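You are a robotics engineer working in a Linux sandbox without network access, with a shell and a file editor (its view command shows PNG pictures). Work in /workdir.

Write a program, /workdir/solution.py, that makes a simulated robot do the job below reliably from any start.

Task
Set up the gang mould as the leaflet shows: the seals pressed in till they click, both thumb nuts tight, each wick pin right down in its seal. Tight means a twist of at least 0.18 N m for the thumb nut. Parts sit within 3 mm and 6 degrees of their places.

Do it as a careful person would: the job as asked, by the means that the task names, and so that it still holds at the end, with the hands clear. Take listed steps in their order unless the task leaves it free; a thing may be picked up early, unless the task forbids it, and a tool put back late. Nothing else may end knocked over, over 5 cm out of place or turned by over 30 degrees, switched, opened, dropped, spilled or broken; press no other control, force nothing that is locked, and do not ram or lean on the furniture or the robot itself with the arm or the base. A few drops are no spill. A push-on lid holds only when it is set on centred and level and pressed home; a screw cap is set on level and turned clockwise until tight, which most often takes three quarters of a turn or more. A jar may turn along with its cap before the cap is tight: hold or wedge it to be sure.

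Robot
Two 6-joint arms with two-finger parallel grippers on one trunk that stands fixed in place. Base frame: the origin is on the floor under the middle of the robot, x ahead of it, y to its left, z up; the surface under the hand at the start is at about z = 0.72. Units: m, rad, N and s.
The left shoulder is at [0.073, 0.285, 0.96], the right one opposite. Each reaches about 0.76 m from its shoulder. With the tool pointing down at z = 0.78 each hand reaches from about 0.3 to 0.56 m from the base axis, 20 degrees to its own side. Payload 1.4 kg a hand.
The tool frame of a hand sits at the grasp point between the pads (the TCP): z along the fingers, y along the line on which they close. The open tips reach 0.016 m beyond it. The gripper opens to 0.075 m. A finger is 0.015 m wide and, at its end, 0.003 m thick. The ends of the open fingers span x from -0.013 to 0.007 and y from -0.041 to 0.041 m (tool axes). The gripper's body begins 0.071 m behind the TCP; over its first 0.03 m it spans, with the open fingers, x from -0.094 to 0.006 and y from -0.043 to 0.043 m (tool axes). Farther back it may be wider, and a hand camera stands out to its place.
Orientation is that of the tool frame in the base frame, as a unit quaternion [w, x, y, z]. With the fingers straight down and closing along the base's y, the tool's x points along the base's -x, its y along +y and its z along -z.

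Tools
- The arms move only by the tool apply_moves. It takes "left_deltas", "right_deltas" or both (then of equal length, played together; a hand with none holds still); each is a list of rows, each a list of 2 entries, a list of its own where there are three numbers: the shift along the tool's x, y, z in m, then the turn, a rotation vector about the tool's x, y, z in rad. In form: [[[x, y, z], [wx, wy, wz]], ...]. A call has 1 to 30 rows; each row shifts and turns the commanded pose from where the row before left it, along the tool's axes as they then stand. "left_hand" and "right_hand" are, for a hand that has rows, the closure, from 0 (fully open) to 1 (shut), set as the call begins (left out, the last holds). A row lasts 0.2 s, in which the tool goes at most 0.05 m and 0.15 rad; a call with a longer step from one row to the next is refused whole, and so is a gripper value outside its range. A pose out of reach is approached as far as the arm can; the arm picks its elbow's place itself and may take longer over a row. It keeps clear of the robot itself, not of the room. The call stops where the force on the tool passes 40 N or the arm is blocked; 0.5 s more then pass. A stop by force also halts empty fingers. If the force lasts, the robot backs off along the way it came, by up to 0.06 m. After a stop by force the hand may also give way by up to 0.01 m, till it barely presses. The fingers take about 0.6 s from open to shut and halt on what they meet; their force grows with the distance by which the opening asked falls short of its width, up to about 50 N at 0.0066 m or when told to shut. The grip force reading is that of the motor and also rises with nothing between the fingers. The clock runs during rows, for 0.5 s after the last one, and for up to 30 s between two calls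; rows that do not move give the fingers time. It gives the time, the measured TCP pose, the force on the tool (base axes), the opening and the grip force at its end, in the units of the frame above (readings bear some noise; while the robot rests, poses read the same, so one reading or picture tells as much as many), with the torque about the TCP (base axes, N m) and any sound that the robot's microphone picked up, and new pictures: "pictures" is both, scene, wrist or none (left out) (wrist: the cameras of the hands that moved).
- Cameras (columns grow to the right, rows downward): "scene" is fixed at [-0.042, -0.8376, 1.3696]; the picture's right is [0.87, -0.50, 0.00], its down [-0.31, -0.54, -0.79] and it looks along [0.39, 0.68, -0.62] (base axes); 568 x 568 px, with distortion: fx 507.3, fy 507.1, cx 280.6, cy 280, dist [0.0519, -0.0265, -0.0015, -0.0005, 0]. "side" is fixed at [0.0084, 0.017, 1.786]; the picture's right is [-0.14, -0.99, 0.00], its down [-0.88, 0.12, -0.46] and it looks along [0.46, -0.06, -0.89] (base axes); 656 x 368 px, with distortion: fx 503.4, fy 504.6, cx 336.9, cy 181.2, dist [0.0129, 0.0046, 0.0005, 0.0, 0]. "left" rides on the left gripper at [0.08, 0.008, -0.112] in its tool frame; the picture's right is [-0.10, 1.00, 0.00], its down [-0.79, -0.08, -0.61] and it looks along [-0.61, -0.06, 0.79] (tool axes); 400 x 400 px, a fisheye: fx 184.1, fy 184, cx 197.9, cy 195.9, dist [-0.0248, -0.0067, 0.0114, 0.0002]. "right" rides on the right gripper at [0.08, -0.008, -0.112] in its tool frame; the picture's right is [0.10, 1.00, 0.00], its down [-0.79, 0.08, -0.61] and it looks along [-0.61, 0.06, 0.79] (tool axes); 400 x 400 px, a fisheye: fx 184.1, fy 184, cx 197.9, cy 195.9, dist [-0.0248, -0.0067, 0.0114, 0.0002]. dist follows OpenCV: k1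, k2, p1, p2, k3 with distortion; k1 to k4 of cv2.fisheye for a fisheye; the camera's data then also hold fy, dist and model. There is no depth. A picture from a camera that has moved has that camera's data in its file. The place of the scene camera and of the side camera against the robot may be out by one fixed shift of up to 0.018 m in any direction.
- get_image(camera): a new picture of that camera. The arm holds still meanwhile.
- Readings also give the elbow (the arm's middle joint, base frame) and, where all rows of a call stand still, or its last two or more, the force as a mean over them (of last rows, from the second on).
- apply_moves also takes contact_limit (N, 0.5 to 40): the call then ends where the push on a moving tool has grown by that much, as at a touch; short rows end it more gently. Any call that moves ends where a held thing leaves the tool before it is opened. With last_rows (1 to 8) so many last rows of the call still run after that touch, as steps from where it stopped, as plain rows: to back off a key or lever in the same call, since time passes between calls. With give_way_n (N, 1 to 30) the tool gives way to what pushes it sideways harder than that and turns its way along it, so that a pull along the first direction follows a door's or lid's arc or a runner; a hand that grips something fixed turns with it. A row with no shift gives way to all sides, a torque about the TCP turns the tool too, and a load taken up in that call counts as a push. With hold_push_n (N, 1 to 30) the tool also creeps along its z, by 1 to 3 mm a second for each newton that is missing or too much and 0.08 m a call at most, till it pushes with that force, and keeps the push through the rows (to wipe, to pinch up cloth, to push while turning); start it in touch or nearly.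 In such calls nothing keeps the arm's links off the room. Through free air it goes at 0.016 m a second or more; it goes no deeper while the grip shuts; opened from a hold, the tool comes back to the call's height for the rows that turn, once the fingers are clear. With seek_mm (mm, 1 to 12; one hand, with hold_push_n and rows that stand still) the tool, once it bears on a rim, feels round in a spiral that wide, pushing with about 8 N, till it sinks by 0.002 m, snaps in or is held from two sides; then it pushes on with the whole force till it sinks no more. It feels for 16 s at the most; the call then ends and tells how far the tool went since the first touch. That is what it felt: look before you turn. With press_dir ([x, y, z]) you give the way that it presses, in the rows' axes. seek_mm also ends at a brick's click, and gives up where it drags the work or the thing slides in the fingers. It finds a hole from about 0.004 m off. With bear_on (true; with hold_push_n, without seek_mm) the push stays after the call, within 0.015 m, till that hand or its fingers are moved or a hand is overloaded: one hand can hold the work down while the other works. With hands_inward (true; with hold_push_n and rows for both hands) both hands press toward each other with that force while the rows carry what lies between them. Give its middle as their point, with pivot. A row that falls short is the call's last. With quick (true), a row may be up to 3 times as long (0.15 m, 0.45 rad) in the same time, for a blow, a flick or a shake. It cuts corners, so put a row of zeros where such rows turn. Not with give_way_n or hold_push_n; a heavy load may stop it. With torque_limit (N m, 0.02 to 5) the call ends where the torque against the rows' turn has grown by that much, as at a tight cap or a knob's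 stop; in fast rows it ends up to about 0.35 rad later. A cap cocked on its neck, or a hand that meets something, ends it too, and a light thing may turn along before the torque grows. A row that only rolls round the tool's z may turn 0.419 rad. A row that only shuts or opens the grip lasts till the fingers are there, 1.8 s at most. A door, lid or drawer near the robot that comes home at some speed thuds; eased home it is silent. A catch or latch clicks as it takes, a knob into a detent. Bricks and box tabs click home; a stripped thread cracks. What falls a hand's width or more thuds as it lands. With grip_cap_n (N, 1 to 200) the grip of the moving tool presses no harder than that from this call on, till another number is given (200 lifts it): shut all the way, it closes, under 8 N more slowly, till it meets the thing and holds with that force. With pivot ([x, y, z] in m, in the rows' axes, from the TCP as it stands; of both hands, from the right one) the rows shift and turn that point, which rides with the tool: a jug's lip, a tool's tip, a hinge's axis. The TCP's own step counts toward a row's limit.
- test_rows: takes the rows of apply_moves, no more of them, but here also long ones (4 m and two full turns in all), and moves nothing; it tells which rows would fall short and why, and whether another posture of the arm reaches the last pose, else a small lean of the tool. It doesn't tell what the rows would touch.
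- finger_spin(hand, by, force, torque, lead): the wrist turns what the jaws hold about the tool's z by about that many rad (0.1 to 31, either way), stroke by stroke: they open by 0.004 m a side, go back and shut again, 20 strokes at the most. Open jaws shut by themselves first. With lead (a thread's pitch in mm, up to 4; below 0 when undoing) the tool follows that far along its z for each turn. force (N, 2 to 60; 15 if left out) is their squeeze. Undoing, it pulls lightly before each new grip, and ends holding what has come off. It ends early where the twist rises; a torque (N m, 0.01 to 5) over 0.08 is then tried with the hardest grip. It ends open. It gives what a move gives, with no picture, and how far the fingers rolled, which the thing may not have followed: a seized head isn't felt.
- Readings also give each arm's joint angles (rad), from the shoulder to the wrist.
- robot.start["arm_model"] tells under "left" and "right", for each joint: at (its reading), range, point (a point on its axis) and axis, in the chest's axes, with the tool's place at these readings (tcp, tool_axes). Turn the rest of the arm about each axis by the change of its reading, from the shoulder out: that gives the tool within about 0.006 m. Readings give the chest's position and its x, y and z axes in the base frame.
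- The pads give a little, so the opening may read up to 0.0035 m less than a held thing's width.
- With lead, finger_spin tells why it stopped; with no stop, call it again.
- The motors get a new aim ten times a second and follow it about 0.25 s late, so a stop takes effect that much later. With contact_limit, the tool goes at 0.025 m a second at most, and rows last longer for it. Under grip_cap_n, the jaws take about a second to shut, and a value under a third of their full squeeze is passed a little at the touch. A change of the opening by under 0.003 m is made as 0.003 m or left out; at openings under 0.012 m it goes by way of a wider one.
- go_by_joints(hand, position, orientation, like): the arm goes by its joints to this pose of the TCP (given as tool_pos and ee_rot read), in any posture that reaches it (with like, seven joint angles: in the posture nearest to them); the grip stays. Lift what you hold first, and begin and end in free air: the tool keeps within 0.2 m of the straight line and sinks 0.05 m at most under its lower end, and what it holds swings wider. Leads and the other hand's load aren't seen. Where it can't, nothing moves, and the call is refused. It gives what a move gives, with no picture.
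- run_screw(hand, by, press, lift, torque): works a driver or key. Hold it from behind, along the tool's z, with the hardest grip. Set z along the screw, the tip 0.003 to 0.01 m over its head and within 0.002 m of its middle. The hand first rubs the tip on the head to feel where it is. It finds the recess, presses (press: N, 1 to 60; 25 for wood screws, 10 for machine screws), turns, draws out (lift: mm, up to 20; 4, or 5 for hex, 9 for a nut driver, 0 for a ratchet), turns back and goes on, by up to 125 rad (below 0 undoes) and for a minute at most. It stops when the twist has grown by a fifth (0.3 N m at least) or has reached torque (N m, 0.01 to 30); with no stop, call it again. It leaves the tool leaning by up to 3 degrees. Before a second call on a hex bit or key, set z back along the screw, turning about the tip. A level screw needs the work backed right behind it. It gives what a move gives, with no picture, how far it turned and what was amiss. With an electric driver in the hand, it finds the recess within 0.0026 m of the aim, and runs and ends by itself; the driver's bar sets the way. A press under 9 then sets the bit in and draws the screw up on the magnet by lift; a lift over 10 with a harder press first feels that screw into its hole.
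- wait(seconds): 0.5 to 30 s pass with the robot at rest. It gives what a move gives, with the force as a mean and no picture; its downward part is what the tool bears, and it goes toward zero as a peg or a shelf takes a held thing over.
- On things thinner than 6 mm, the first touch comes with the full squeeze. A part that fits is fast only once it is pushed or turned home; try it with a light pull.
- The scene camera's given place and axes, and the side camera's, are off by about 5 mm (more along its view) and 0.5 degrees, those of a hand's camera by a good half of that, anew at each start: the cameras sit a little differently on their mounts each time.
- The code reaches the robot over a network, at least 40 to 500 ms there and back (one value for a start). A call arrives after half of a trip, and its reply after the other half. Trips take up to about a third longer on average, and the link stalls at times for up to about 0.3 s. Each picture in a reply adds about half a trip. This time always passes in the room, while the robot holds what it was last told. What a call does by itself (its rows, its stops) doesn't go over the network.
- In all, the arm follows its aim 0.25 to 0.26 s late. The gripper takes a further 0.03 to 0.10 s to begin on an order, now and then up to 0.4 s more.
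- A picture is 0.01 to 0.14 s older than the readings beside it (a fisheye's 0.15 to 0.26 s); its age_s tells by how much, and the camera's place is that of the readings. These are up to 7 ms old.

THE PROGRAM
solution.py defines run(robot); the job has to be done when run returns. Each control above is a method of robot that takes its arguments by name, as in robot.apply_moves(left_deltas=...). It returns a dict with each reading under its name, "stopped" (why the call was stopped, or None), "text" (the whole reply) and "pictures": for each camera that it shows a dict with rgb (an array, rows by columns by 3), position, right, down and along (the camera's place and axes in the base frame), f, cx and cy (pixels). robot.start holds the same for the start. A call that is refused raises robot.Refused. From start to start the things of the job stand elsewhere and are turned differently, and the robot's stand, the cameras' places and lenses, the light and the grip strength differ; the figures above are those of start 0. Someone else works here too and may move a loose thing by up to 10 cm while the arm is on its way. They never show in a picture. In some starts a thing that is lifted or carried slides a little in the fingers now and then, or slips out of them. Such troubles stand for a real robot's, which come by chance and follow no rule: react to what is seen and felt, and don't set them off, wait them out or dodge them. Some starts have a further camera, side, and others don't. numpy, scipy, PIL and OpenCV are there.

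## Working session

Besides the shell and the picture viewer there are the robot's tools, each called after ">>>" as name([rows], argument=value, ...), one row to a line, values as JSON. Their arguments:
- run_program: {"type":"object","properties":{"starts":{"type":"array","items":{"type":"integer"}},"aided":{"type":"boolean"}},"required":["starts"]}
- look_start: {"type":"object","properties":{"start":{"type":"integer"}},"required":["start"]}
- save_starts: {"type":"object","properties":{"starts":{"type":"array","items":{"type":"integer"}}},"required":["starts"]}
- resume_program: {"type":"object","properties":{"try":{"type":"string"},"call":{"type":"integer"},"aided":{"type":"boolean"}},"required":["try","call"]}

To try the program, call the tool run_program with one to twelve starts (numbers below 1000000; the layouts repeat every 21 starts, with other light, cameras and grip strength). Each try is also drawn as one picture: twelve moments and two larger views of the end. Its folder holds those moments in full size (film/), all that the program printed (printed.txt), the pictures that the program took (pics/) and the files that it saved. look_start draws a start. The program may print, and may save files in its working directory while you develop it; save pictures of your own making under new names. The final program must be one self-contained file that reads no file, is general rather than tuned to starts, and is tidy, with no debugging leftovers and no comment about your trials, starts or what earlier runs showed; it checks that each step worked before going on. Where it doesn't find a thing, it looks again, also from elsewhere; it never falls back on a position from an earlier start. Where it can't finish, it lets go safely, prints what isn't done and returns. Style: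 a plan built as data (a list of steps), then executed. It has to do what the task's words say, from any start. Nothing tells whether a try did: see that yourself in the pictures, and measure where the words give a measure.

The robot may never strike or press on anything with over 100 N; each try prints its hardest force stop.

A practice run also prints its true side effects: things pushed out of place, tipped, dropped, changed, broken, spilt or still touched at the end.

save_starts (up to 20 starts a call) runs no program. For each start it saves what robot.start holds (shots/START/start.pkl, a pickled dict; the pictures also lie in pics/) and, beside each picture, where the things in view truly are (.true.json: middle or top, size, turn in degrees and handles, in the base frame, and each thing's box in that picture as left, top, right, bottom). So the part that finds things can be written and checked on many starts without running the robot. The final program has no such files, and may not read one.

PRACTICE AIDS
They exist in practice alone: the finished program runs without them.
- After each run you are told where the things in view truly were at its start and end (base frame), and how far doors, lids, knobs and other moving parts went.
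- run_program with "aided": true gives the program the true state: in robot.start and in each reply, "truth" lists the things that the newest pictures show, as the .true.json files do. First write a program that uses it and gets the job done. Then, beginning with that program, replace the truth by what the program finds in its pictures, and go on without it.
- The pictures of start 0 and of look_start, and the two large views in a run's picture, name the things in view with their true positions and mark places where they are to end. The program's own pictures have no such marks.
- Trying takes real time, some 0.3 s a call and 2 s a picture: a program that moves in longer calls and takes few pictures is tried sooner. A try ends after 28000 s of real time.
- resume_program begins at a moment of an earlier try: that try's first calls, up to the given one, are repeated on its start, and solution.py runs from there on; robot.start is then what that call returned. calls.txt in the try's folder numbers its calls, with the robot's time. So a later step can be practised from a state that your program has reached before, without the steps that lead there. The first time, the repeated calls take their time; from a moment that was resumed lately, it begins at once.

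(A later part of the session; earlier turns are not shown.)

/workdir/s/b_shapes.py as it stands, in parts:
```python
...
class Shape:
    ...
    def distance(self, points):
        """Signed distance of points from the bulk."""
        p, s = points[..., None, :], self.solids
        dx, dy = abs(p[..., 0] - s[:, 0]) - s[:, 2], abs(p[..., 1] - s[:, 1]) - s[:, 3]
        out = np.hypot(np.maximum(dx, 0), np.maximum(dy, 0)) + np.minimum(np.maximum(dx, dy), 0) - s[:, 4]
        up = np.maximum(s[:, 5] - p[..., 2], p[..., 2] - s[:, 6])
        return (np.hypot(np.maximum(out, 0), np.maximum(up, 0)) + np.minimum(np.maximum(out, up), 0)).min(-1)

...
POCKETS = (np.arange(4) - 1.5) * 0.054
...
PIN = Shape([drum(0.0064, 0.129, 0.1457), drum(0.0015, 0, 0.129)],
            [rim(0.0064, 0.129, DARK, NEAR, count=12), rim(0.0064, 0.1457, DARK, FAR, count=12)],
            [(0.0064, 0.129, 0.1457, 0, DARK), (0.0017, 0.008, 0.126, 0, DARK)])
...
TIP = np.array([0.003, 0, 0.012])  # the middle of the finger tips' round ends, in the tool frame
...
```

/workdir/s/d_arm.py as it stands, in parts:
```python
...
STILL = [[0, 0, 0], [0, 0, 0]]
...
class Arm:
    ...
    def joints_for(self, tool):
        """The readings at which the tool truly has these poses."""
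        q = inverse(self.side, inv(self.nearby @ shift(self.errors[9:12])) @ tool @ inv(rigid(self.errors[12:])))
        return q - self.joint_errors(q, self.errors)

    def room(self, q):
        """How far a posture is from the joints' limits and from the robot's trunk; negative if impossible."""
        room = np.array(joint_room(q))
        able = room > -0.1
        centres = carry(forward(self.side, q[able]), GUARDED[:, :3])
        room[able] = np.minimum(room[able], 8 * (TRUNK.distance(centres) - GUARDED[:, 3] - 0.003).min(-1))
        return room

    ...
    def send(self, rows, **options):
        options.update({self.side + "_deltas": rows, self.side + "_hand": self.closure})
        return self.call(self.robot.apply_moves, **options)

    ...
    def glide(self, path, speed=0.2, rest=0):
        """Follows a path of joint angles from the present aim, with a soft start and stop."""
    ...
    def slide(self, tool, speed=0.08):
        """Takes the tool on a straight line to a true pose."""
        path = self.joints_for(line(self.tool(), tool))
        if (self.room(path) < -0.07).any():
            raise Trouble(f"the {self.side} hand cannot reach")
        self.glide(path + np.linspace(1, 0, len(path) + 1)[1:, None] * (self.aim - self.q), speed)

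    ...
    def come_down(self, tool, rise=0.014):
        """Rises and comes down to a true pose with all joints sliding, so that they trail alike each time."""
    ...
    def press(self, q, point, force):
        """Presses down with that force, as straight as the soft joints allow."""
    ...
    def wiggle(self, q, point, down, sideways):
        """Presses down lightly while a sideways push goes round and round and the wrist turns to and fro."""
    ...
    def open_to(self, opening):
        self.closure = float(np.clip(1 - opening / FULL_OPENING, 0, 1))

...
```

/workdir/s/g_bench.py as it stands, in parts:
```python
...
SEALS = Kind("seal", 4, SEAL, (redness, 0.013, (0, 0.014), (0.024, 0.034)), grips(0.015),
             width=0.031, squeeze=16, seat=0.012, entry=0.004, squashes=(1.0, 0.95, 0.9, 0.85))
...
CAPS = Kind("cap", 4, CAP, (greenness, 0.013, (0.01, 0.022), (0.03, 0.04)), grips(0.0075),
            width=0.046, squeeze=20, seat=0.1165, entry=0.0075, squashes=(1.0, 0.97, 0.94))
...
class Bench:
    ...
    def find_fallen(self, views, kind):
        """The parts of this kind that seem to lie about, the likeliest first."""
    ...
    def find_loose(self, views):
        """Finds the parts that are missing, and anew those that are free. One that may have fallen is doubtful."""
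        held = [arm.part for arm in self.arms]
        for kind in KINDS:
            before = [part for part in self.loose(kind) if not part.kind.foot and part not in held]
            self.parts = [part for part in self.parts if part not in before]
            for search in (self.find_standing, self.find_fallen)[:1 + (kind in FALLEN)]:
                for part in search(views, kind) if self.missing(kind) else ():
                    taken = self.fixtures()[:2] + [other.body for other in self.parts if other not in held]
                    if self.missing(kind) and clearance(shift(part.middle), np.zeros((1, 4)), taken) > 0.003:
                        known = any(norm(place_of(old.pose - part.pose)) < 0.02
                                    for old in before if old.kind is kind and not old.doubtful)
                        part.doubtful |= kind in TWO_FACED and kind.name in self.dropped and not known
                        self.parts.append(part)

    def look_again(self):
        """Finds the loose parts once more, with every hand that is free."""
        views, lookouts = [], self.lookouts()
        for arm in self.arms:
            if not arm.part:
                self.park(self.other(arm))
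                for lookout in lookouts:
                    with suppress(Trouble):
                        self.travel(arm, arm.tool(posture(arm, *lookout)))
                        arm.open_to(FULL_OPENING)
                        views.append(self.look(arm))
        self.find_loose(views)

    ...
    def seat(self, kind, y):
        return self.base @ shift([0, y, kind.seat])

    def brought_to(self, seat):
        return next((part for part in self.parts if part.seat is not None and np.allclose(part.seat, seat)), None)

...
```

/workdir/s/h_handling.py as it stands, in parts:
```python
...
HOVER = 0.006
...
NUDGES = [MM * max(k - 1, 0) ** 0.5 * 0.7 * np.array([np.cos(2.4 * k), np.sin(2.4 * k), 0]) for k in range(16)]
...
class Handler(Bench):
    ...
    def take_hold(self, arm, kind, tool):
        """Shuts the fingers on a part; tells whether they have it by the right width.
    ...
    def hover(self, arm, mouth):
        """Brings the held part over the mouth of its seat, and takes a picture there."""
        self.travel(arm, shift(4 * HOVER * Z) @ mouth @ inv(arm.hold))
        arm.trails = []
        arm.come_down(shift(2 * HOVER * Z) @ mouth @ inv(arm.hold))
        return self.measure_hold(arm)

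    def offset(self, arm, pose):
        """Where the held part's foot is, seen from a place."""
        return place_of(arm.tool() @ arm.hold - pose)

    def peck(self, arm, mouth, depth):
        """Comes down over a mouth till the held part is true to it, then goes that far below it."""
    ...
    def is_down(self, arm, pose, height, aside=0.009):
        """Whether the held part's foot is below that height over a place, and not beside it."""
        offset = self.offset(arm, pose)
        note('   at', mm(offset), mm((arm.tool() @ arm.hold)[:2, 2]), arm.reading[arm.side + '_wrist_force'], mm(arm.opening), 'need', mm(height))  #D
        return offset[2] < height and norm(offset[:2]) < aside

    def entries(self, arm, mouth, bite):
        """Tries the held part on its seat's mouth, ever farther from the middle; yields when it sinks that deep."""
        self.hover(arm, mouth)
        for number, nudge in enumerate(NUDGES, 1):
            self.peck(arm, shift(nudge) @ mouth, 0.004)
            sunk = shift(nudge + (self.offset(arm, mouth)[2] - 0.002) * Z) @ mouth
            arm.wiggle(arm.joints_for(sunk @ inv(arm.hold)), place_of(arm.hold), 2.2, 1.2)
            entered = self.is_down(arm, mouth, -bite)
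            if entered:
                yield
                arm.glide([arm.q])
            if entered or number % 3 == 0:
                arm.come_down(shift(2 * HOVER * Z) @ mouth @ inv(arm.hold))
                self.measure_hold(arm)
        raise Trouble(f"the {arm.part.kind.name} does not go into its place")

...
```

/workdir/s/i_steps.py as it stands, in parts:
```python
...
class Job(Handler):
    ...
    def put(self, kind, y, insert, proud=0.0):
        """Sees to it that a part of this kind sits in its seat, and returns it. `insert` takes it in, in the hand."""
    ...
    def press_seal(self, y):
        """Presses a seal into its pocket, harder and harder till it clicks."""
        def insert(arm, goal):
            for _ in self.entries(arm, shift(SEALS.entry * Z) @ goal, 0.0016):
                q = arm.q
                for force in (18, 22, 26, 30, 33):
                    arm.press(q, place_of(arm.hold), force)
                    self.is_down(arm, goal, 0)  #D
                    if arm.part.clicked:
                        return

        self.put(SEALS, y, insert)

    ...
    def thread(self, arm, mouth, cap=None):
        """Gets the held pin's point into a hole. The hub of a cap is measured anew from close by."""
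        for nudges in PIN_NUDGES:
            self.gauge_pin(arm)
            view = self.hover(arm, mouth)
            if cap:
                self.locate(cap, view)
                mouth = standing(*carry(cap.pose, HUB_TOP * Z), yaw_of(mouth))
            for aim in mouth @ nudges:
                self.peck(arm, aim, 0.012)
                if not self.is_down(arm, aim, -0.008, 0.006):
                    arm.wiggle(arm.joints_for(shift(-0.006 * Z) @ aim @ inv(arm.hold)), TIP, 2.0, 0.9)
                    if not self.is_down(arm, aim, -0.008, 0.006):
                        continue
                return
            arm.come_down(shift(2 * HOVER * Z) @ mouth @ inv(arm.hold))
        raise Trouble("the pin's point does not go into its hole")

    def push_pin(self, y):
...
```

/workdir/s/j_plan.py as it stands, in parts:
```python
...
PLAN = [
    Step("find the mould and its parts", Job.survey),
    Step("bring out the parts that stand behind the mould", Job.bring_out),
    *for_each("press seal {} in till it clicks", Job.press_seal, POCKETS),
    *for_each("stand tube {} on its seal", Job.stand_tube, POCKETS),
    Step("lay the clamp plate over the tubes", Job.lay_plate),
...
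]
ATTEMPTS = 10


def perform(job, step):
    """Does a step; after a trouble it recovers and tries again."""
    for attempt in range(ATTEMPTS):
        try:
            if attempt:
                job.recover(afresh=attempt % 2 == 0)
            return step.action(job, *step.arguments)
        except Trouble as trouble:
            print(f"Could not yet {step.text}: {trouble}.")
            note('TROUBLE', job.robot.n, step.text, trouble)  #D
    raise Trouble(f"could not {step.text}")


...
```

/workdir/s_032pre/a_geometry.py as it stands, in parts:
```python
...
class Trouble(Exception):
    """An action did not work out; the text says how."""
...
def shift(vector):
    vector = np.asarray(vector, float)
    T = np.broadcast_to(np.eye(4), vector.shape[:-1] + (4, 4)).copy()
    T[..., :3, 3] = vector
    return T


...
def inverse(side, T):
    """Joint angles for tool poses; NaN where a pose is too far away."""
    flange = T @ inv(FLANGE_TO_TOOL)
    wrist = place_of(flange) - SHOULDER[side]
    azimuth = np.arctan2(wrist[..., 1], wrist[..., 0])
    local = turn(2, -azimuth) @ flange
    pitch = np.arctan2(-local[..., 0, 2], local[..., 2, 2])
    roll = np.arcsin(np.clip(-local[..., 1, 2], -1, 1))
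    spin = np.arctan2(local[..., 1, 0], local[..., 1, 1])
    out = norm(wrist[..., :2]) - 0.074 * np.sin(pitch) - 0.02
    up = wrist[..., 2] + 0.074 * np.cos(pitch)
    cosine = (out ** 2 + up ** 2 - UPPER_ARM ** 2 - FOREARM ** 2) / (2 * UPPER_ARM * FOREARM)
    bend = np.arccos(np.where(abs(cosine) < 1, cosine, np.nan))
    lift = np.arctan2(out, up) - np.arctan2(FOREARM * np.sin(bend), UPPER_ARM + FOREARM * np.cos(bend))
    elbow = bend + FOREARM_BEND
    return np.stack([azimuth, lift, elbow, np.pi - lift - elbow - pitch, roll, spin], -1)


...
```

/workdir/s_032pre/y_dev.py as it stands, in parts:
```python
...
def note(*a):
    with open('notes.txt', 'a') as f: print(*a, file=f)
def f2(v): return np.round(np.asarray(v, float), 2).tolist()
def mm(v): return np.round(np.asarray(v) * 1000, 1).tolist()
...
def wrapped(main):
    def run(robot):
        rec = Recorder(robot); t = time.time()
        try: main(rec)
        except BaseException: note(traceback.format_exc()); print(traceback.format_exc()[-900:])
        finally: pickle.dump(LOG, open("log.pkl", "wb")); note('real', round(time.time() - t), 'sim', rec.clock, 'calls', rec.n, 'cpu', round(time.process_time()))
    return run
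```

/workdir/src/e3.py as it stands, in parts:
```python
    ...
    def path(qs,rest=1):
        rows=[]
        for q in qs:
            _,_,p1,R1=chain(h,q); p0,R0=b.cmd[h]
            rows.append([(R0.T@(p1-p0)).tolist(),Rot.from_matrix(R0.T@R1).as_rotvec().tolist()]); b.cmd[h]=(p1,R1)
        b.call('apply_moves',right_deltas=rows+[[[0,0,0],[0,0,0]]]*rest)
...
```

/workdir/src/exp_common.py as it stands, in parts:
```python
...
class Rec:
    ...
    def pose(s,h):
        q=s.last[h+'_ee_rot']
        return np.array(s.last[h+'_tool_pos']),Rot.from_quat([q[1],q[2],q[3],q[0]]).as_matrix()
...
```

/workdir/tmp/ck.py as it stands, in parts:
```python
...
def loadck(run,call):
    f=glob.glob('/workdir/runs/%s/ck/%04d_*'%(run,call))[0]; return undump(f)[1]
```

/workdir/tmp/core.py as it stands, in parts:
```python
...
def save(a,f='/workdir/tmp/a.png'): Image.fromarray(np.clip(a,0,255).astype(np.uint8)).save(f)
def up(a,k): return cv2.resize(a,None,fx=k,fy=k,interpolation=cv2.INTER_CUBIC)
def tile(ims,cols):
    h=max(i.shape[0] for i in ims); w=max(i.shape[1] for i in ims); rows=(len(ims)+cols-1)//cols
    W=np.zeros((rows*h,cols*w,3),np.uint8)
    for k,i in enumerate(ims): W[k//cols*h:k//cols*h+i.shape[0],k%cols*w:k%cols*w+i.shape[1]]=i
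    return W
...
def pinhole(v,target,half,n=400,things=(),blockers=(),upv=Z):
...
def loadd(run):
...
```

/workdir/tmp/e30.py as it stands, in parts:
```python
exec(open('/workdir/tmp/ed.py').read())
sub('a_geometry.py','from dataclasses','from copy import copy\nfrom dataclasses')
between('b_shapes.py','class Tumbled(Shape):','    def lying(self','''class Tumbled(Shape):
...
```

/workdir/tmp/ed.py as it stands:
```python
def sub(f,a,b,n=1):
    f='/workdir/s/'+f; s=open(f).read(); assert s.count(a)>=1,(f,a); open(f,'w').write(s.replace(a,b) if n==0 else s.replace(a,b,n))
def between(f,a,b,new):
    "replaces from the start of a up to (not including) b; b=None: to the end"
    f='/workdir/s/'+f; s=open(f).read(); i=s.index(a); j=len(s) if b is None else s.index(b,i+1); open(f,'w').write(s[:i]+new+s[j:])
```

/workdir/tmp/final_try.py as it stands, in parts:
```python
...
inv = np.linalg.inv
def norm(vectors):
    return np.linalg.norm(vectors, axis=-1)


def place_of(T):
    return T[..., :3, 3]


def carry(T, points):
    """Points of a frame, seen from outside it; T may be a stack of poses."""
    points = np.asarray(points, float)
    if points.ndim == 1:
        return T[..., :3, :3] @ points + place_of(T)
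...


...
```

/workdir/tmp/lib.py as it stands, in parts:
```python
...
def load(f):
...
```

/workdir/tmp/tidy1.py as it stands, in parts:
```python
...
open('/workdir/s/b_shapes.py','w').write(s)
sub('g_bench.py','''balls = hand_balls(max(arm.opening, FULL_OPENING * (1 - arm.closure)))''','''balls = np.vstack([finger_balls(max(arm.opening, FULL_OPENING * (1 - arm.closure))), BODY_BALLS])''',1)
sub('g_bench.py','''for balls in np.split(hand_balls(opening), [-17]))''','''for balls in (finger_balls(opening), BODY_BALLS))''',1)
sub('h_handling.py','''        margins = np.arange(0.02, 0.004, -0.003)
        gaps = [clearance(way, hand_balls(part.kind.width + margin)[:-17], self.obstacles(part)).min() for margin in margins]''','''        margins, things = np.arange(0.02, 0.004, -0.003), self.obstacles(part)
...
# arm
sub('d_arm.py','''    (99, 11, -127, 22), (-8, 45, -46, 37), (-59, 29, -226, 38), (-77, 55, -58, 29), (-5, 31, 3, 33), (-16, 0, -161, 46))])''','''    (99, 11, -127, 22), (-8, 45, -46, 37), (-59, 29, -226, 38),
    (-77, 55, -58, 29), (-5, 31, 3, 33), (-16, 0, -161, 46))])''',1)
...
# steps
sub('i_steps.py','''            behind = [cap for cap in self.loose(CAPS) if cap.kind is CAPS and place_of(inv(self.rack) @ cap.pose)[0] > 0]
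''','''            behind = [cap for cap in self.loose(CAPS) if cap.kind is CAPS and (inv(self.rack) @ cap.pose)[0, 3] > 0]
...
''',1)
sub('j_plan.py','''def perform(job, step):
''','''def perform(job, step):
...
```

View /workdir/runs/032_start161/film.png

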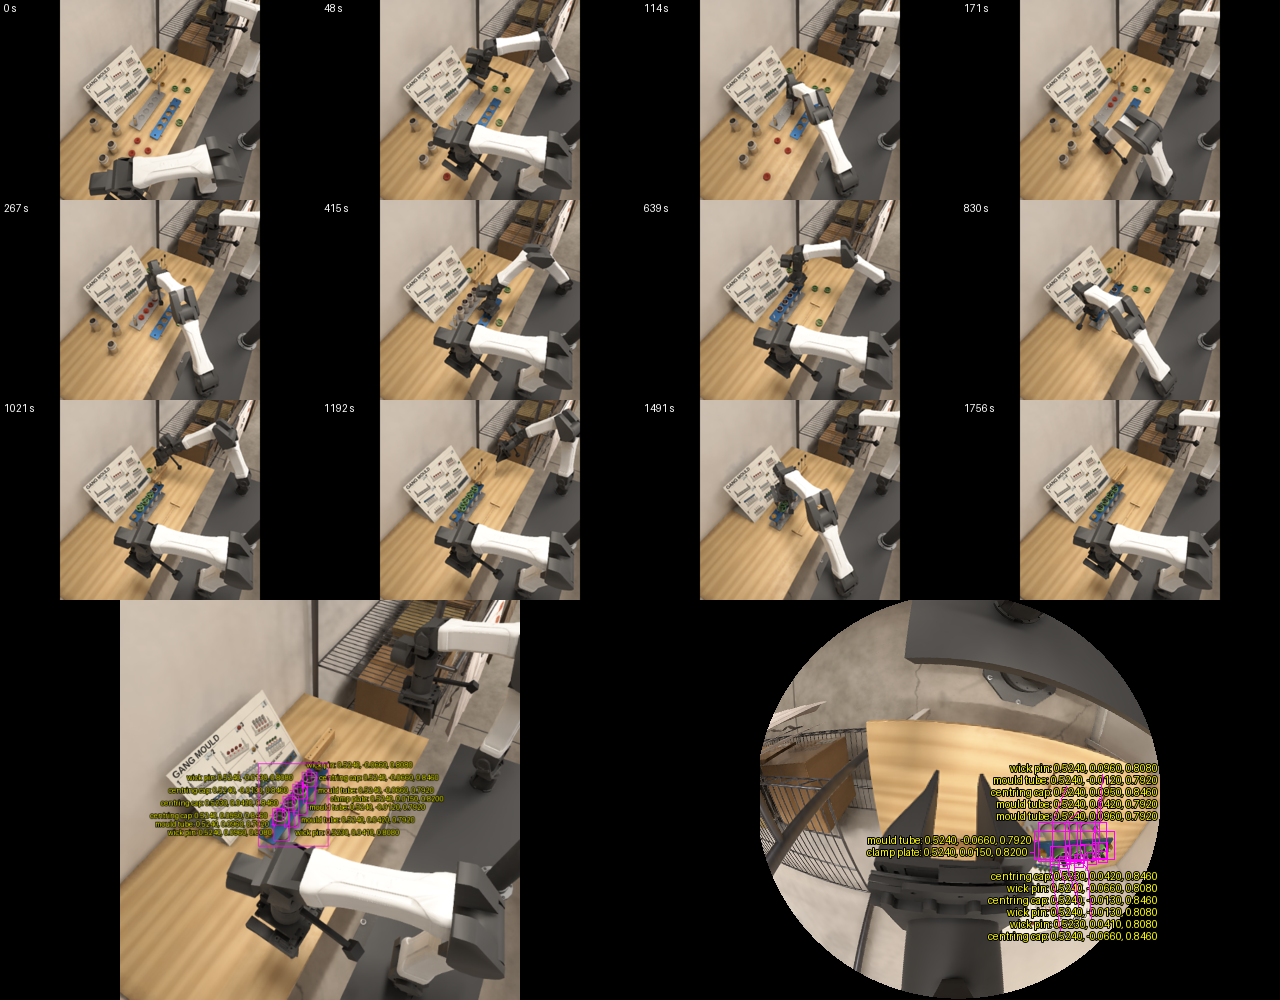

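```bash
cd /workdir && cat tmp/core.py | head -60; cat tmp/ck.py | head -30; ls runs/032_start161/pics | sed -n 1,6p; ls runs/032_start161/film; awk '/^move pin/{n++} n>=1' runs/032_start161/notes.txt | head -24 | cut -c1-170
```

```text
import glob,pickle,sys,os,json,time
for _f in sorted(glob.glob('/workdir/s/[a-x]_*.py')): exec(compile(open(_f).read(),_f,'exec'))
from PIL import Image
def note(*a): pass
def f2(v): return np.round(np.asarray(v, float), 2).tolist()
def mm(v): return np.round(np.asarray(v) * 1000, 1).tolist()
np.set_printoptions(precision=4,suppress=True,linewidth=200)
def save(a,f='/workdir/tmp/a.png'): Image.fromarray(np.clip(a,0,255).astype(np.uint8)).save(f)
def up(a,k): return cv2.resize(a,None,fx=k,fy=k,interpolation=cv2.INTER_CUBIC)
def tile(ims,cols):
    h=max(i.shape[0] for i in ims); w=max(i.shape[1] for i in ims); rows=(len(ims)+cols-1)//cols
    W=np.zeros((rows*h,cols*w,3),np.uint8)
    for k,i in enumerate(ims): W[k//cols*h:k//cols*h+i.shape[0],k%cols*w:k%cols*w+i.shape[1]]=i
    return W
def read_q(r,side):
    w,x,y,z=r[side+'_ee_rot']; T=shift(r[side+'_tool_pos']); T[:3,:3]=Rotation.from_quat([x,y,z,w]).as_matrix(); return inverse(side,T)
def views_of(run,skip=1):
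    out=[];last={}
    for e in pickle.load(open(run+'/log.pkl','rb'))[:]:
        r=e[2]; last={**last,**r}
        if skip: skip-=1; continue
        for n,p in r.get('pictures',{}).items():
            if n in SHOULDER: out.append(View(p,n,read_q(last,n),last[n+'_gripper_width']))
    return out
def pinhole(v,target,half,n=400,things=(),blockers=(),upv=Z):
    "upright pinhole crop around a point, with model edges drawn"
    z=np.array(target,float)-v.eye; d=norm(z); z/=d; x=np.cross(z,upv); x/=norm(x); y=np.cross(z,x)
    t=half/d*np.linspace(-1,1,n)
    im=np.clip(cv2.remap(v.rgb,v.project(v.eye+z+t[None,:,None]*x+t[:,None,None]*y).astype(np.float32),None,cv2.INTER_LANCZOS4),0,255)
    for shape,pose in things:
        P=visible_edges(v,shape,pose,blockers)[0]-v.eye
        for u in (np.c_[P@x,P@y]/(P@z)[:,None]/(half/d)+1)*(n-1)/2:
            if np.all(abs(u)<1e4): cv2.circle(im,(int(round(u[0]*16)),int(round(u[1]*16))),14,(0,255,255),-1,cv2.LINE_AA,4)
    return im
def loadv(run):
    D,plate,base=pickle.load(open(run+'/views.pkl','rb')); V=[]
    for d in D: v=object.__new__(View); v.__dict__=d; V.append(v)
    return V,plate,base
def truths(s):
    out={}
    for f in glob.glob('/workdir/shots/%d/pics/*.true.json'%(s%21)):
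        T=json.load(open(f)); T=T['things'] if isinstance(T,dict) else T
        for t in T: out[(t['name'],tuple(t['centre']))]=t
    return list(out.values())
def gauge(s,plate):
    t=[t for t in truths(s) if t['name']=='clamp plate'][0]
    return plate@inv(standing(*t['centre'][:2],PLATE_REST,(t['yaw']+90)*DEG))
def loadd(run):
    out={}
    if os.path.exists(run+'/dev.pkl'): rows=pickle.load(open(run+'/dev.pkl','rb'))
    else:
        rows=[]; f=open(run+'/views.pk','rb')
        while f.peek(1):
            r=pickle.load(f)
            for k in ('rgb','clear'): r[1][k]=cv2.imdecode(r[1][k],-1)
            rows.append(r)
    for n,d,mount,parts,base in rows:
        v=object.__new__(View); v.__dict__=d; v.mount=mount; v.parts=parts; v.base=base; v.tool=v.pose@inv(mount); out[n]=v
    return out
SH=dict(seal=SEAL,tube=TUBE,nut=NUT,cap=CAP,pin=PIN,plate=PLATE)
import sys,glob,os,numpy as np
D='/workdir/tmp/rpck'; os.makedirs(D,exist_ok=True); os.chdir(D)
exec(open('/workdir/solution.py').read())
np.set_printoptions(precision=3,suppress=True,linewidth=200)
def note(*a): pass
def loadck(run,call):
    f=glob.glob('/workdir/runs/%s/ck/%04d_*'%(run,call))[0]; return undump(f)[1]
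000_left.json
000_left.png
000_right.json
000_right.png
000_scene.json
000_scene.png
00_0s.png
01_48s.png
02_114s.png
03_171s.png
04_267s.png
05_415s.png
06_639s.png
07_830s.png
08_1021s.png
09_1192s.png
10_1491s.png
11_1756s.png
move pin right [2.34, 45.0, -10.0, 39.96] [603.8, -342.6, 724.0] True
   look 550 None
   locate pin 78 0.9 [-1.4, -3.0, -1.5]
   look 552 None
   locate pin 78 0.96 [2.5, 0.6, -1.9]
   settle 4 [-1.0, 0.1, -1.3]
   gripped 11.8 57.6
   look 560 None
   hold 82 0.98 [-0.1, 0.1, -0.2, -1.6, 0.0, 1.6] 11.8 tip [-1.0, 0.0, 130.2]
   look 562 (161, 0.86, [1.0, -0.2, -0.2])
   hold 82 0.84 [0.0, -0.0, -0.0, 1.1, -0.0, -1.1] 11.8 tip [-1.0, -0.1, 130.0]
   rod -4.5 [0.27, 0.01, 0.05]
   look 565 (167, 0.89, [-1.2, 0.6, -0.0])
   hold 82 0.8 [-0.1, 0.2, -0.1, -0.3, -0.0, 0.3] 11.8 tip [-0.9, -0.1, 130.0]
   locate cap 55 0.93 [0.4, -0.1, 0.1]
   over [-1.1, 1.0, 1.4] [0.9, -1.7, 3.6]
   over [-1.6, 1.6, -1.6] [3.9, -2.6, 6.6]
   over [-2.7, -0.2, -2.8] [2.9, 7.7, 0.1]
   over [0.4, 0.7, 0.6] [0.5, -5.4, 1.3]
   at [1.4, 2.0, -3.5] [-13.0, -12.2] [2.2, 2.2, 3.3] 11.8 need -8.0
   at [-6.1, -0.9, -12.8] [11.6, 1.9] [0.8, 0.5, 0.4] 11.8 need -8.0
   over [-1.6, -0.8, -1.1] [1.7, 5.7, 2.3]
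   over [0.4, -0.9, 0.1] [-1.5, -2.0, -2.2]
   at [2.2, 1.2, -9.6] [-5.9, -3.4] [2.4, 3.2, 1.2] 11.8 need -8.0
```

```bash
cd /workdir && python - <<'E'
exec(open('tmp/core.py').read())
V=loadd('runs/032_start161')
ims=[]
for n in (562,565,583,585,588,611):
    v=V[n]
    pin=[p for k,p in v.parts if k=='pin']; pin=min(pin,key=lambda p:norm(carry(p,[0,0,.13])-place_of(v.tool)))
    ims.append(up(v.rgb,1))
for n in (562,565,583):
    v=V[n]
    pin=[p for k,p in v.parts if k=='pin']; pin=min(pin,key=lambda p:norm(carry(p,[0,0,.13])-place_of(v.tool)))
    ims.append(pinhole(v,place_of(pin),.04,400,[(PIN,pin)]))
save(tile(ims,3),'tmp/a161.png')
E
```

```text
(no output)
```

View /workdir/tmp/a161.png

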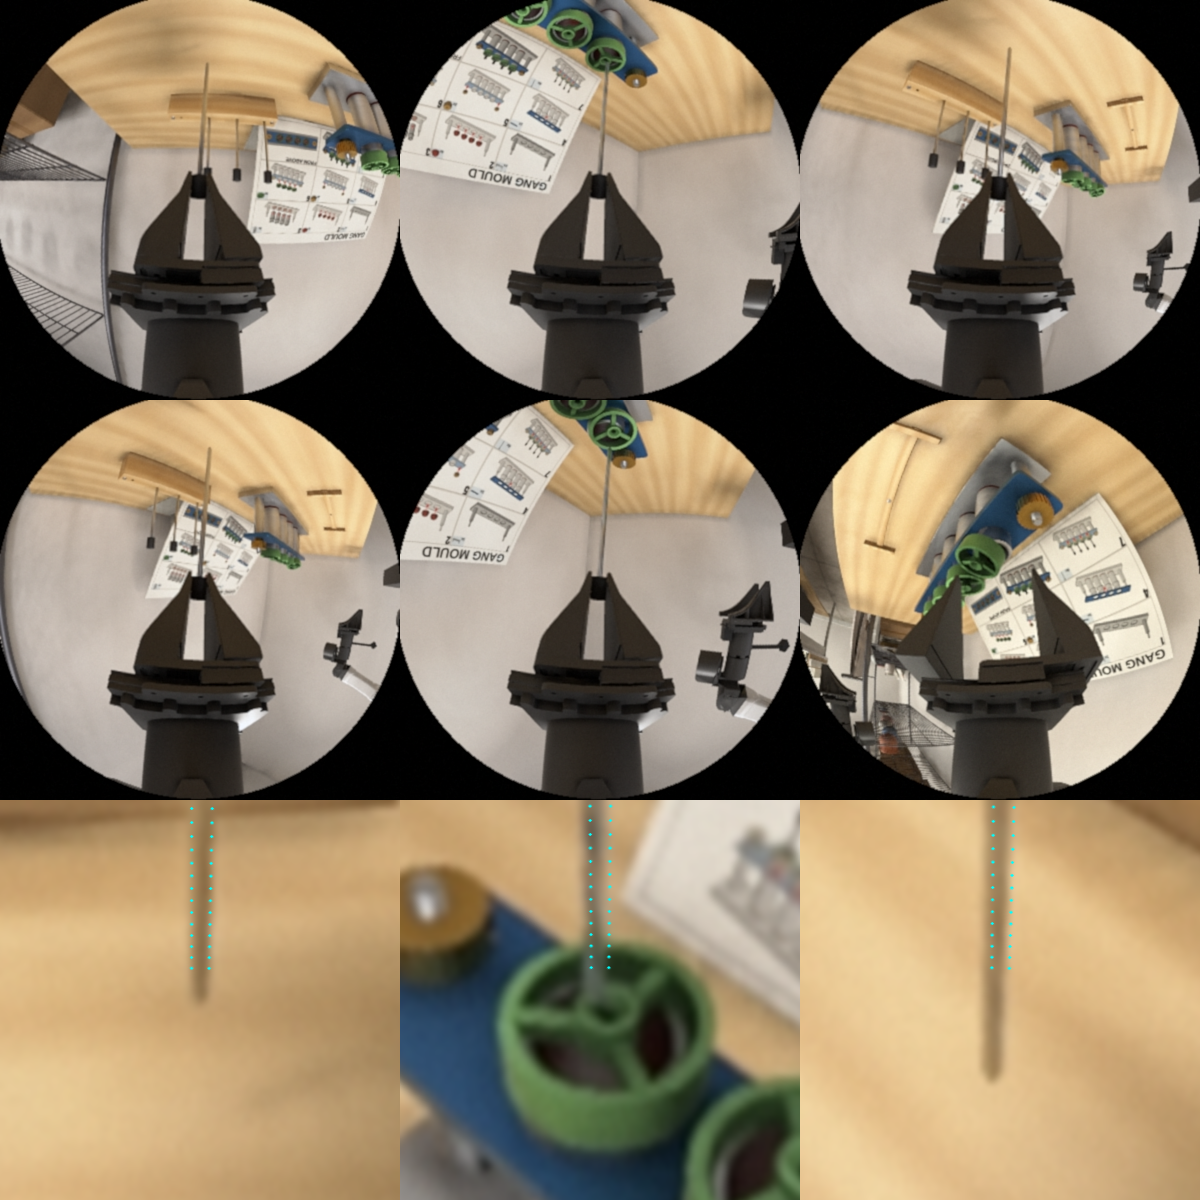

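```bash
cd /workdir && cat > tmp/pins.py <<'E'
import glob,re,sys,ast,numpy as np
rows=[]
for d in sorted(glob.glob('runs/02[89]_start*')+glob.glob('runs/03[2-9]_start*')):
    L=open(d+'/notes.txt').read().split('\n')
    cur=None
    for l in L:
        if l.startswith('move pin'): m=l.split(); cur=[d[5:],int(float(m[4].strip(','))),[],[]]; rows.append(cur)
        elif l.startswith(('move','drag','== ck','TROUBLE')): cur=None
        if not cur: continue
        if l.startswith('   at'):
            v=[ast.literal_eval(x) for x in re.findall(r'\[[^\]]*\]',l)]
            (cur[2] if l.endswith('-8.0') else cur[3]).append(v[0]+[round(float(np.hypot(*v[2][:2])),1),v[2][2]])
print(len(rows))
A=np.array([r[2][0] for r in rows if len(r[2])==1]); print('first peck ok',len(A),np.round(np.percentile(A,[0,5,50,95,100],axis=0),1))
for k in range(3):
    B=np.array([r[3][k] for r in rows if len(r[3])>k]); print(k,len(B),np.round(np.percentile(np.c_[B,np.hypot(B[:,0],B[:,1])],[0,5,50,95,99,100],axis=0),1))
for r in rows:
    if len(r[2])>1 or len(r[3])>3 or (len(r[3])>1 and r[3][1][2]>1): print(r)
E
python tmp/pins.py
```

```text
137
first peck ok 121 [[ -1.7  -1.5 -14.2   0.6  -3.1]
 [ -1.3  -1.  -13.3   1.4  -1.2]
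 [ -0.2  -0.1 -11.9   2.8   0.9]
 [  0.7   0.6 -10.    8.8   3.1]
 [  1.1   1.3  -8.6  10.3   4.3]]
0 137 [[-2.1 -2.   5.4  0.1 -2.1  0.1]
 [-1.2 -0.9  6.9  0.3 -0.4  0.4]
 [ 1.1  1.   9.3  1.1  0.8  1.7]
 [ 2.6  2.5 11.3  7.   2.2  3.3]
 [ 3.6  3.  12.3  8.3  2.8  4.2]
 [ 6.1  5.7 13.8  8.6  3.3  8.3]]
1 137 [[-9.1 -5.1 -5.7  0.2  3.7  1.7]
 [-6.9 -3.9 -4.7  0.4  4.8  2.8]
 [-4.2 -1.8 -3.1  2.3  7.9  4.9]
 [-1.9  0.  -1.1  6.2 10.2  7.5]
 [-0.6  2.3  0.9  7.2 10.8  8.7]
 [ 4.   8.2  7.5  7.3 11.1 10.2]]
2 137 [[-8.3 -5.2 -6.6  0.2  7.4  0.2]
 [-6.9 -3.6 -5.7  0.5  8.8  2.1]
 [-4.2 -1.7 -3.8  2.6 11.5  4.8]
 [-1.2  0.5 -1.9  7.  13.6  7.2]
 [ 0.2  2.9  0.1  9.4 14.4  8.3]
 [ 7.3  9.9  6.5 10.  14.7 12.3]]
['028_start127', 20, [[2.5, -0.6, -5.0, 2.5, 2.5], [-2.9, -0.5, -12.1, 0.4, -1.2]], [[1.2, 2.2, 6.9, 5.5, 1.1], [-2.0, 0.6, -2.7, 3.1, 8.3], [-2.2, -0.6, -3.2, 1.6, 11.9]]]
['028_start132', 45, [[0.8, 1.8, -3.6, 3.3, 3.7], [-2.9, -3.0, -15.9, 3.8, 0.6]], [[0.8, 1.3, 11.3, 0.9, 0.6], [-6.5, -4.0, -2.7, 0.2, 7.3], [-5.3, -3.2, -3.2, 0.8, 11.8]]]
['028_start140', 35, [[1.4, 1.1, -3.0, 4.7, 4.4], [-5.4, -1.2, -15.9, 3.1, -3.1]], [[-1.0, -2.0, 10.2, 1.1, 1.1], [-7.6, -0.6, -3.0, 2.6, 8.4], [-6.1, -2.3, -4.4, 1.8, 12.0]]]
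['028_start143', 45, [[0.3, 0.3, -4.4, 2.5, 3.3], [-4.5, -3.4, -21.8, 10.0, -5.3]], [[-0.6, -0.3, 9.3, 1.6, 2.2], [-4.6, -3.1, -3.1, 2.3, 8.1], [-2.3, -1.2, -3.4, 3.3, 11.7]]]
['028_start144', 30, [[1.4, 2.4, -5.2, 4.1, -0.4], [-2.7, -2.2, -15.2, 2.5, 0.5]], [[2.2, 2.4, 9.1, 3.0, 0.8], [-2.7, -2.8, -3.1, 3.2, 8.2], [-2.5, -3.5, -4.0, 1.4, 11.2]]]
['029_start147', 20, [[1.5, 0.1, -5.3, 8.3, 7.3], [-3.6, -2.1, -12.9, 2.3, 1.0]], [[-0.2, 2.1, 7.4, 1.4, 1.1], [-3.6, -0.9, -4.1, 0.9, 7.0], [-5.0, -0.9, -5.0, 2.5, 11.2]]]
['029_start148', 25, [[2.7, 2.4, -5.3, 4.1, 2.5], [-1.8, -1.9, -12.2, 4.8, 2.0]], [[2.2, 2.2, 8.9, 5.6, 0.9], [-2.7, -2.1, -2.9, 2.2, 10.3], [-3.6, -2.1, -3.4, 2.5, 12.8]]]
['029_start152', 40, [[0.8, 2.1, -3.2, 8.6, 6.6], [-2.5, -3.6, -16.0, 1.7, -0.1]], [[-1.2, -1.2, 5.7, 0.6, 1.2], [-3.1, -0.7, -2.2, 2.8, 9.8], [-2.6, -0.1, -2.7, 0.2, 14.0]]]
['029_start153', 35, [[1.1, 1.0, -3.6, 1.1, 1.0], [-3.3, -1.6, -15.6, 1.2, -0.5]], [[0.2, 0.9, 10.4, 7.4, 1.2], [-4.7, -2.6, -1.7, 1.3, 7.5], [-4.8, -3.6, -2.6, 7.5, 12.4]]]
['029_start155', 50, [[2.0, 1.7, -4.6, 4.6, 2.8], [-2.2, -3.2, -18.9, 0.7, -0.6]], [[1.3, 1.0, 6.9, 4.0, 0.0], [-0.2, -1.8, -3.2, 1.2, 9.8], [0.4, 0.3, -4.0, 7.0, 10.8]]]
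['029_start155', 40, [[0.4, 3.3, -4.5, 10.1, 5.7], [-2.8, -2.1, -18.4, 0.6, 0.0]], [[0.2, 3.1, 9.3, 8.4, 1.0], [-3.1, -2.6, -3.4, 2.1, 8.2], [-3.6, -2.6, -4.1, 1.0, 12.9]]]
['029_start157', 40, [[0.9, 0.6, -3.1, 2.9, 3.0], [-4.8, -3.6, -17.6, 8.2, -3.5]], [[-1.4, -1.0, 9.8, 1.2, 1.7], [-3.7, -2.5, -2.9, 1.6, 7.8], [-1.5, -0.0, -3.6, 0.6, 13.4]]]
['032_start161', 45, [[1.4, 2.0, -3.5, 3.1, 3.3], [-6.1, -0.9, -12.8, 0.9, 0.4], [2.2, 1.2, -9.6, 4.0, 1.2]], [[6.1, 5.7, 13.8, 8.1, -0.1], [4.0, 8.2, 7.5, 3.7, 9.5], [7.3, 9.9, 6.5, 2.1, 9.3], [13.6, 18.6, -7.0, 5.9, 7.5], [13.6, 18.6, -7.0, 5.9, 7.5]]]
['032_start164', 40, [[1.7, 1.5, -3.5, 1.6, 0.4], [-2.9, -2.8, -11.6, 0.6, 0.6]], [[1.2, 1.3, 10.1, 0.6, 0.3], [-4.0, -4.4, -1.7, 1.3, 8.7], [-4.6, -4.8, -2.3, 1.6, 10.3]]]
['032_start167', 25, [[2.0, 1.8, -2.7, 1.8, 2.6], [-3.5, -0.9, -14.3, 1.8, -1.6]], [[-0.9, 0.2, 5.4, 0.3, 0.3], [-3.1, -0.1, -1.2, 3.8, 7.2], [-4.4, -0.1, -1.9, 0.5, 12.4]]]
['032_start173', 40, [[0.9, 0.5, -3.5, 3.3, 3.2], [-1.7, -4.8, -14.4, 1.7, 1.1]], [[-2.0, 0.1, 8.3, 8.6, 0.5], [-4.1, -3.9, -1.9, 1.7, 10.3], [-0.7, -2.0, -2.4, 1.5, 12.5]]]
```

```bash
cd /workdir && cat > tmp/q161.py <<'E'
exec(open('/workdir/tmp/ck.py').read())
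job=loadck('032_start161',548)
rows=[]; f=open('/workdir/runs/032_start161/views.pk','rb')
while f.peek(1):
    r=pickle.load(f)
    for k in ('rgb','clear'): r[1][k]=cv2.imdecode(r[1][k],-1)
    v=object.__new__(View); v.__dict__=r[1]; rows.append((r[0],v))
cap=job.brought_to(job.seat(CAPS,POCKETS[-1])); job.parts.remove(cap)
for lo,hi in ((620,653),(658,691),(696,729)):
    views=[v for n,v in rows if lo<n<hi]
    for part in job.find_fallen(views,CAPS):
        print(mm(part.middle),f2(part.pose[:3,2]),[(o.kind.name,mm(o.kind.shape.distance(carry(inv(o.pose),part.middle)))) for o in job.parts if o.kind.shape.distance(carry(inv(o.pose),part.middle))<.01])
    print()
E
python tmp/q161.py
```

```text
[504.6, 101.5, 846.8] [0.95, -0.33, 0.01] [('tube', 2.8)]
[516.9, -54.7, 847.0] [-0.94, -0.35, 0.0] [('tube', 3.0), ('cap', -5.1)]

[503.5, 102.4, 846.9] [0.98, -0.21, -0.01] [('tube', 2.9)]
[516.0, -56.2, 846.9] [-0.77, -0.64, -0.01] [('tube', 2.9), ('cap', -5.2)]

[506.7, 100.1, 847.1] [-0.82, 0.57, 0.01] [('tube', 3.1)]
[516.7, -54.7, 846.9] [-0.96, -0.29, -0.0] [('tube', 2.9), ('cap', -5.2)]
[523.3, 53.2, 835.2] [0.0, 0.0, -1.0] [('tube', -6.8), ('cap', 1.3)]
```

```bash
cd /workdir && cp -r s s_032 && python - <<'E'
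import sys; sys.path.insert(0,'/workdir/tmp')
from ed import *
sub('a_geometry.py','''    """Joint angles for tool poses; NaN where a pose is too far away."""''','''    """Joint angles for tool poses: a stretched arm where a pose is just out of reach, and NaN where it is far out."""''')
sub('a_geometry.py','''np.arccos(np.where(abs(cosine) < 1, cosine, np.nan))''','''np.arccos(np.where(abs(cosine) < 1.05, np.clip(cosine, -1, 0.999), np.nan))''')
sub('d_arm.py','''        if (self.room(path) < -0.07).any():
''','''        if self.room(path).min() < min(-0.07, self.room(self.q) - 0.02):
''')
sub('g_bench.py','''np.zeros((1, 4)), taken) > 0.003''','''np.zeros((1, 4)), taken) > 0.001''')
sub('h_handling.py','''        self.hover(arm, mouth)
        for number, nudge in enumerate(NUDGES, 1):
            self.peck(arm, shift(nudge) @ mouth, 0.004)
            sunk = shift(nudge + (self.offset(arm, mouth)[2] - 0.002) * Z) @ mouth
            arm.wiggle(arm.joints_for(sunk @ inv(arm.hold)), place_of(arm.hold), 2.2, 1.2)
            entered = self.is_down(arm, mouth, -bite)
''','''        self.hover(arm, mouth)
        brim = 0.0  # how much higher than expected the part has stood on the mouth
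        for number, nudge in enumerate(NUDGES, 1):
            self.peck(arm, shift(nudge) @ mouth, 0.004)
            sunk = shift(nudge + (self.offset(arm, mouth)[2] - 0.002) * Z) @ mouth
            arm.wiggle(arm.joints_for(sunk @ inv(arm.hold)), place_of(arm.hold), 2.2, 1.2)
            brim = np.clip(self.offset(arm, mouth)[2] - 0.0003, brim, 0.0015)
            entered = self.is_down(arm, mouth, brim - bite)
''')
between('i_steps.py','''        def insert(arm, goal):
            for _ in self.entries(arm, shift(SEALS''','''        self.put(SEALS''','''        def clicks(arm):
            q = arm.q
            for force in (18, 22, 26, 30, 33):
                arm.press(q, place_of(arm.hold), force)
                self.is_down(arm, arm.part.seat, 0)  #D
                if arm.part.clicked:
                    return True
            arm.glide([q])
            return False

        def insert(arm, goal):
            for _ in self.entries(arm, shift(SEALS.entry * Z) @ goal, 0.0016):
                if clicks(arm):
                    return
                arm.open_to(SEALS.width + 0.008)  # lets a seal that is askew in the fingers lie flat
                arm.send([STILL] * 3)
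                if not self.take_hold(arm, SEALS, goal @ inv(arm.hold)):
                    raise Trouble("the fingers missed the seal")
                if clicks(arm):
                    return

''')
between('i_steps.py','''                self.peck(arm, aim, 0.012)''','''            arm.come_down(shift(2 * HOVER * Z) @ mouth @ inv(arm.hold))
        raise Trouble("the pin's point does not go''','''                self.peck(arm, aim, 0.012)
                if self.is_down(arm, aim, -0.008, 0.006):
                    return
                arm.wiggle(arm.joints_for(shift(-0.006 * Z) @ aim @ inv(arm.hold)), TIP, 2.0, 0.9)
                if self.is_down(arm, aim, -0.008, 0.0085):
                    return
                if self.offset(arm, aim)[2] < -0.008:  # it has slid off to one side
                    break
''')
sub('i_steps.py','''            self.is_down(arm, goal, 0)  #D
            q = arm.joints_for(goal @ inv(arm.hold))
''','''            if not self.is_down(arm, goal, 0.017, 0.0065):
                raise Trouble("the pin's point is beside the hole of its seal")
            q = arm.joints_for(goal @ inv(arm.hold))
''')
sub('j_plan.py','''ATTEMPTS = 10
''','''ATTEMPTS = 10
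FAULTS = (Trouble, ValueError)  # the second comes of a measurement that makes no sense
''')
sub('j_plan.py','''        except Trouble as trouble:
            print(f"Could not yet''','''        except FAULTS as trouble:
            note(traceback.format_exc()) if not isinstance(trouble, Trouble) else None  #D
            print(f"Could not yet''')
sub('j_plan.py','suppress(Trouble)','suppress(*FAULTS)',0)
E
cat > x/exp_one.py <<'E'
_perform = perform
def perform(job, step):
    _perform(job, step); print('step done', step.text); del PLAN[:]; raise Trouble('enough')
run = wrapped(run)
E
./build.sh x/exp_one.py; ls runs/032_start16[1367]/ck runs/032_start173/ck | grep -v "stand\|fasten\|plate" | tr '\n' ' '
```

```text
2304 solution.py
runs/032_start161/ck: 0036_54.80_bring_out.pkl 0036_54.80_survey.pkl 0063_116.50_press_seal.pkl 0087_157.40_press_seal.pkl 0110_194.40_press_seal.pkl 0136_238.80_press_seal.pkl 0453_928.90_set_cap.pkl 0474_969.80_set_cap.pkl 0495_1008.10_set_cap.pkl 0548_1108.10_set_cap.pkl 0805_1618.10_push_pin.pkl 0831_1663.30_push_pin.pkl 0857_1708.10_push_pin.pkl 0883_1752.10_push_pin.pkl  runs/032_start163/ck: 0036_54.20_bring_out.pkl 0036_54.20_survey.pkl 0060_109.90_press_seal.pkl 0085_152.50_press_seal.pkl 0109_192.20_press_seal.pkl 0334_631.50_press_seal.pkl 0689_1379.10_set_cap.pkl 0714_1426.70_set_cap.pkl 0738_1473.70_set_cap.pkl 0760_1519.80_set_cap.pkl 0787_1566.30_push_pin.pkl 0813_1610.40_push_pin.pkl 0835_1646.40_push_pin.pkl 0861_1689.20_push_pin.pkl  runs/032_start166/ck: 0036_65.60_bring_out.pkl 0036_65.60_survey.pkl 0063_137.00_press_seal.pkl 0087_181.80_press_seal.pkl 0112_231.80_press_seal.pkl 0141_291.40_press_seal.pkl 0439_1023.50_set_cap.pkl 0464_1082.20_set_cap.pkl 0486_1129.00_set_cap.pkl  runs/032_start167/ck: 0036_53.30_bring_out.pkl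 0036_53.30_survey.pkl 0061_111.60_press_seal.pkl 0087_153.30_press_seal.pkl 0112_195.30_press_seal.pkl 0206_385.30_press_seal.pkl 0514_1055.60_set_cap.pkl 0537_1099.70_set_cap.pkl 0561_1145.00_set_cap.pkl 0585_1190.50_set_cap.pkl 0611_1234.90_push_pin.pkl 0639_1282.00_push_pin.pkl 0666_1329.50_push_pin.pkl 0692_1373.50_push_pin.pkl  runs/032_start173/ck: 0036_59.60_bring_out.pkl 0036_59.60_survey.pkl 0129_271.80_press_seal.pkl 0156_324.70_press_seal.pkl 0182_376.30_press_seal.pkl 0213_429.70_press_seal.pkl 0521_1136.10_set_cap.pkl 0544_1184.20_set_cap.pkl 0568_1237.90_set_cap.pkl 0591_1286.50_set_cap.pkl 0618_1339.60_push_pin.pkl 0645_1389.30_push_pin.pkl 0672_1439.40_push_pin.pkl 0698_1486.60_push_pin.pkl 
```

```bash
cd /workdir && ls $PWD/runs/032_start161/ck/0548* $PWD/runs/032_start163/ck/0109* $PWD/runs/032_start166/ck/0486* $PWD/runs/032_start167/ck/0112* $PWD/runs/032_start173/ck/0036*bring* > ckpt/use.txt; cat ckpt/use.txt
```

```text
/workdir/runs/032_start161/ck/0548_1108.10_set_cap.pkl
/workdir/runs/032_start163/ck/0109_192.20_press_seal.pkl
/workdir/runs/032_start166/ck/0486_1129.00_set_cap.pkl
/workdir/runs/032_start167/ck/0112_195.30_press_seal.pkl
/workdir/runs/032_start173/ck/0036_59.60_bring_out.pkl
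```

>>> resume_program(try="032_start163", call=109)

```text
start 163: the program ran to its end; ended at 336 s after 84 calls; force stops 0; side effects: none; picture: runs/033_start163/film.png
truly, at the start (base frame, m): mould tube middle [0.511, 0.43, 0.772], turned 109.0 degrees; centring cap middle [0.313, -0.326, 0.729], turned -28.0 degrees; wick pin middle [0.509, -0.216, 0.797], turned -90.0 degrees; mould tube middle [0.388, 0.427, 0.772], turned 107.0 degrees; centring cap middle [0.281, -0.221, 0.729], turned 87.0 degrees; wick pin middle [0.509, -0.262, 0.797], turned -90.0 degrees; mould tube middle [0.586, 0.359, 0.772], turned -175.0 degrees; centring cap middle [0.546, -0.454, 0.729], turned 54.0 degrees; wick pin middle [0.51, -0.307, 0.797], turned -90.0 degrees; mould tube middle [0.443, 0.281, 0.772], turned 1.0 degrees; centring cap middle [0.687, -0.262, 0.729], turned -27.0 degrees; wick pin middle [0.511, -0.354, 0.797], turned -90.0 degrees; clamp plate middle [0.29, 0.015, 0.736], turned -90.0 degrees; tip seal middle [0.279, 0.231, 0.729], turned -150.0 degrees; tip seal middle [0.231, 0.345, 0.729], turned -123.0 degrees; tip seal middle [0.394, 0.213, 0.729], turned -91.0 degrees
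truly, at the end (base frame, m): mould tube middle [0.511, 0.43, 0.772], turned 109.0 degrees; centring cap middle [0.313, -0.326, 0.729], turned -28.0 degrees; wick pin middle [0.509, -0.216, 0.797], turned -90.0 degrees; mould tube middle [0.388, 0.427, 0.772], turned 107.0 degrees; centring cap middle [0.281, -0.221, 0.729], turned 87.0 degrees; wick pin middle [0.509, -0.262, 0.797], turned -90.0 degrees; mould tube middle [0.586, 0.359, 0.772], turned -175.0 degrees; centring cap middle [0.546, -0.454, 0.729], turned 54.0 degrees; wick pin middle [0.51, -0.307, 0.797], turned -90.0 degrees; mould tube middle [0.443, 0.281, 0.772], turned 1.0 degrees; centring cap middle [0.687, -0.262, 0.729], turned -27.0 degrees; wick pin middle [0.511, -0.354, 0.797], turned -90.0 degrees; clamp plate middle [0.29, 0.015, 0.736], turned -90.0 degrees; tip seal middle [0.425, -0.066, 0.741], turned -42.0 degrees; tip seal middle [0.425, 0.042, 0.741], turned -84.0 degrees; tip seal middle [0.425, 0.096, 0.741], turned 12.0 degrees
Could not yet press seal 4 in till it clicks: the left arm stopped: stopped in row 5 (left hand): the held thing left the tool; the commanded pose is now the measured one.
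Could not yet press seal 4 in till it clicks: the seal is not where it was.
Could not yet press seal 4 in till it clicks: the seal is not where it was.
step done press seal 4 in till it clicks
Stopping: enough. Not done: press seal 4 in till it clicks; stand tube 1 on its seal; stand tube 2 on its seal; stand tube 3 on its seal; stand tube 4 on its seal; lay the clamp plate over the tubes; screw thumb nut 1 tight; screw thumb nut 2 tight; set cap 1 on its tube; set cap 2 on its tube; set cap 3 on its tube; set cap 4 on its tube; push wick pin 1 down into its seal; push wick pin 2 down into its seal; push wick pin 3 down into its seal; push wick pin 4 down into its seal.
```

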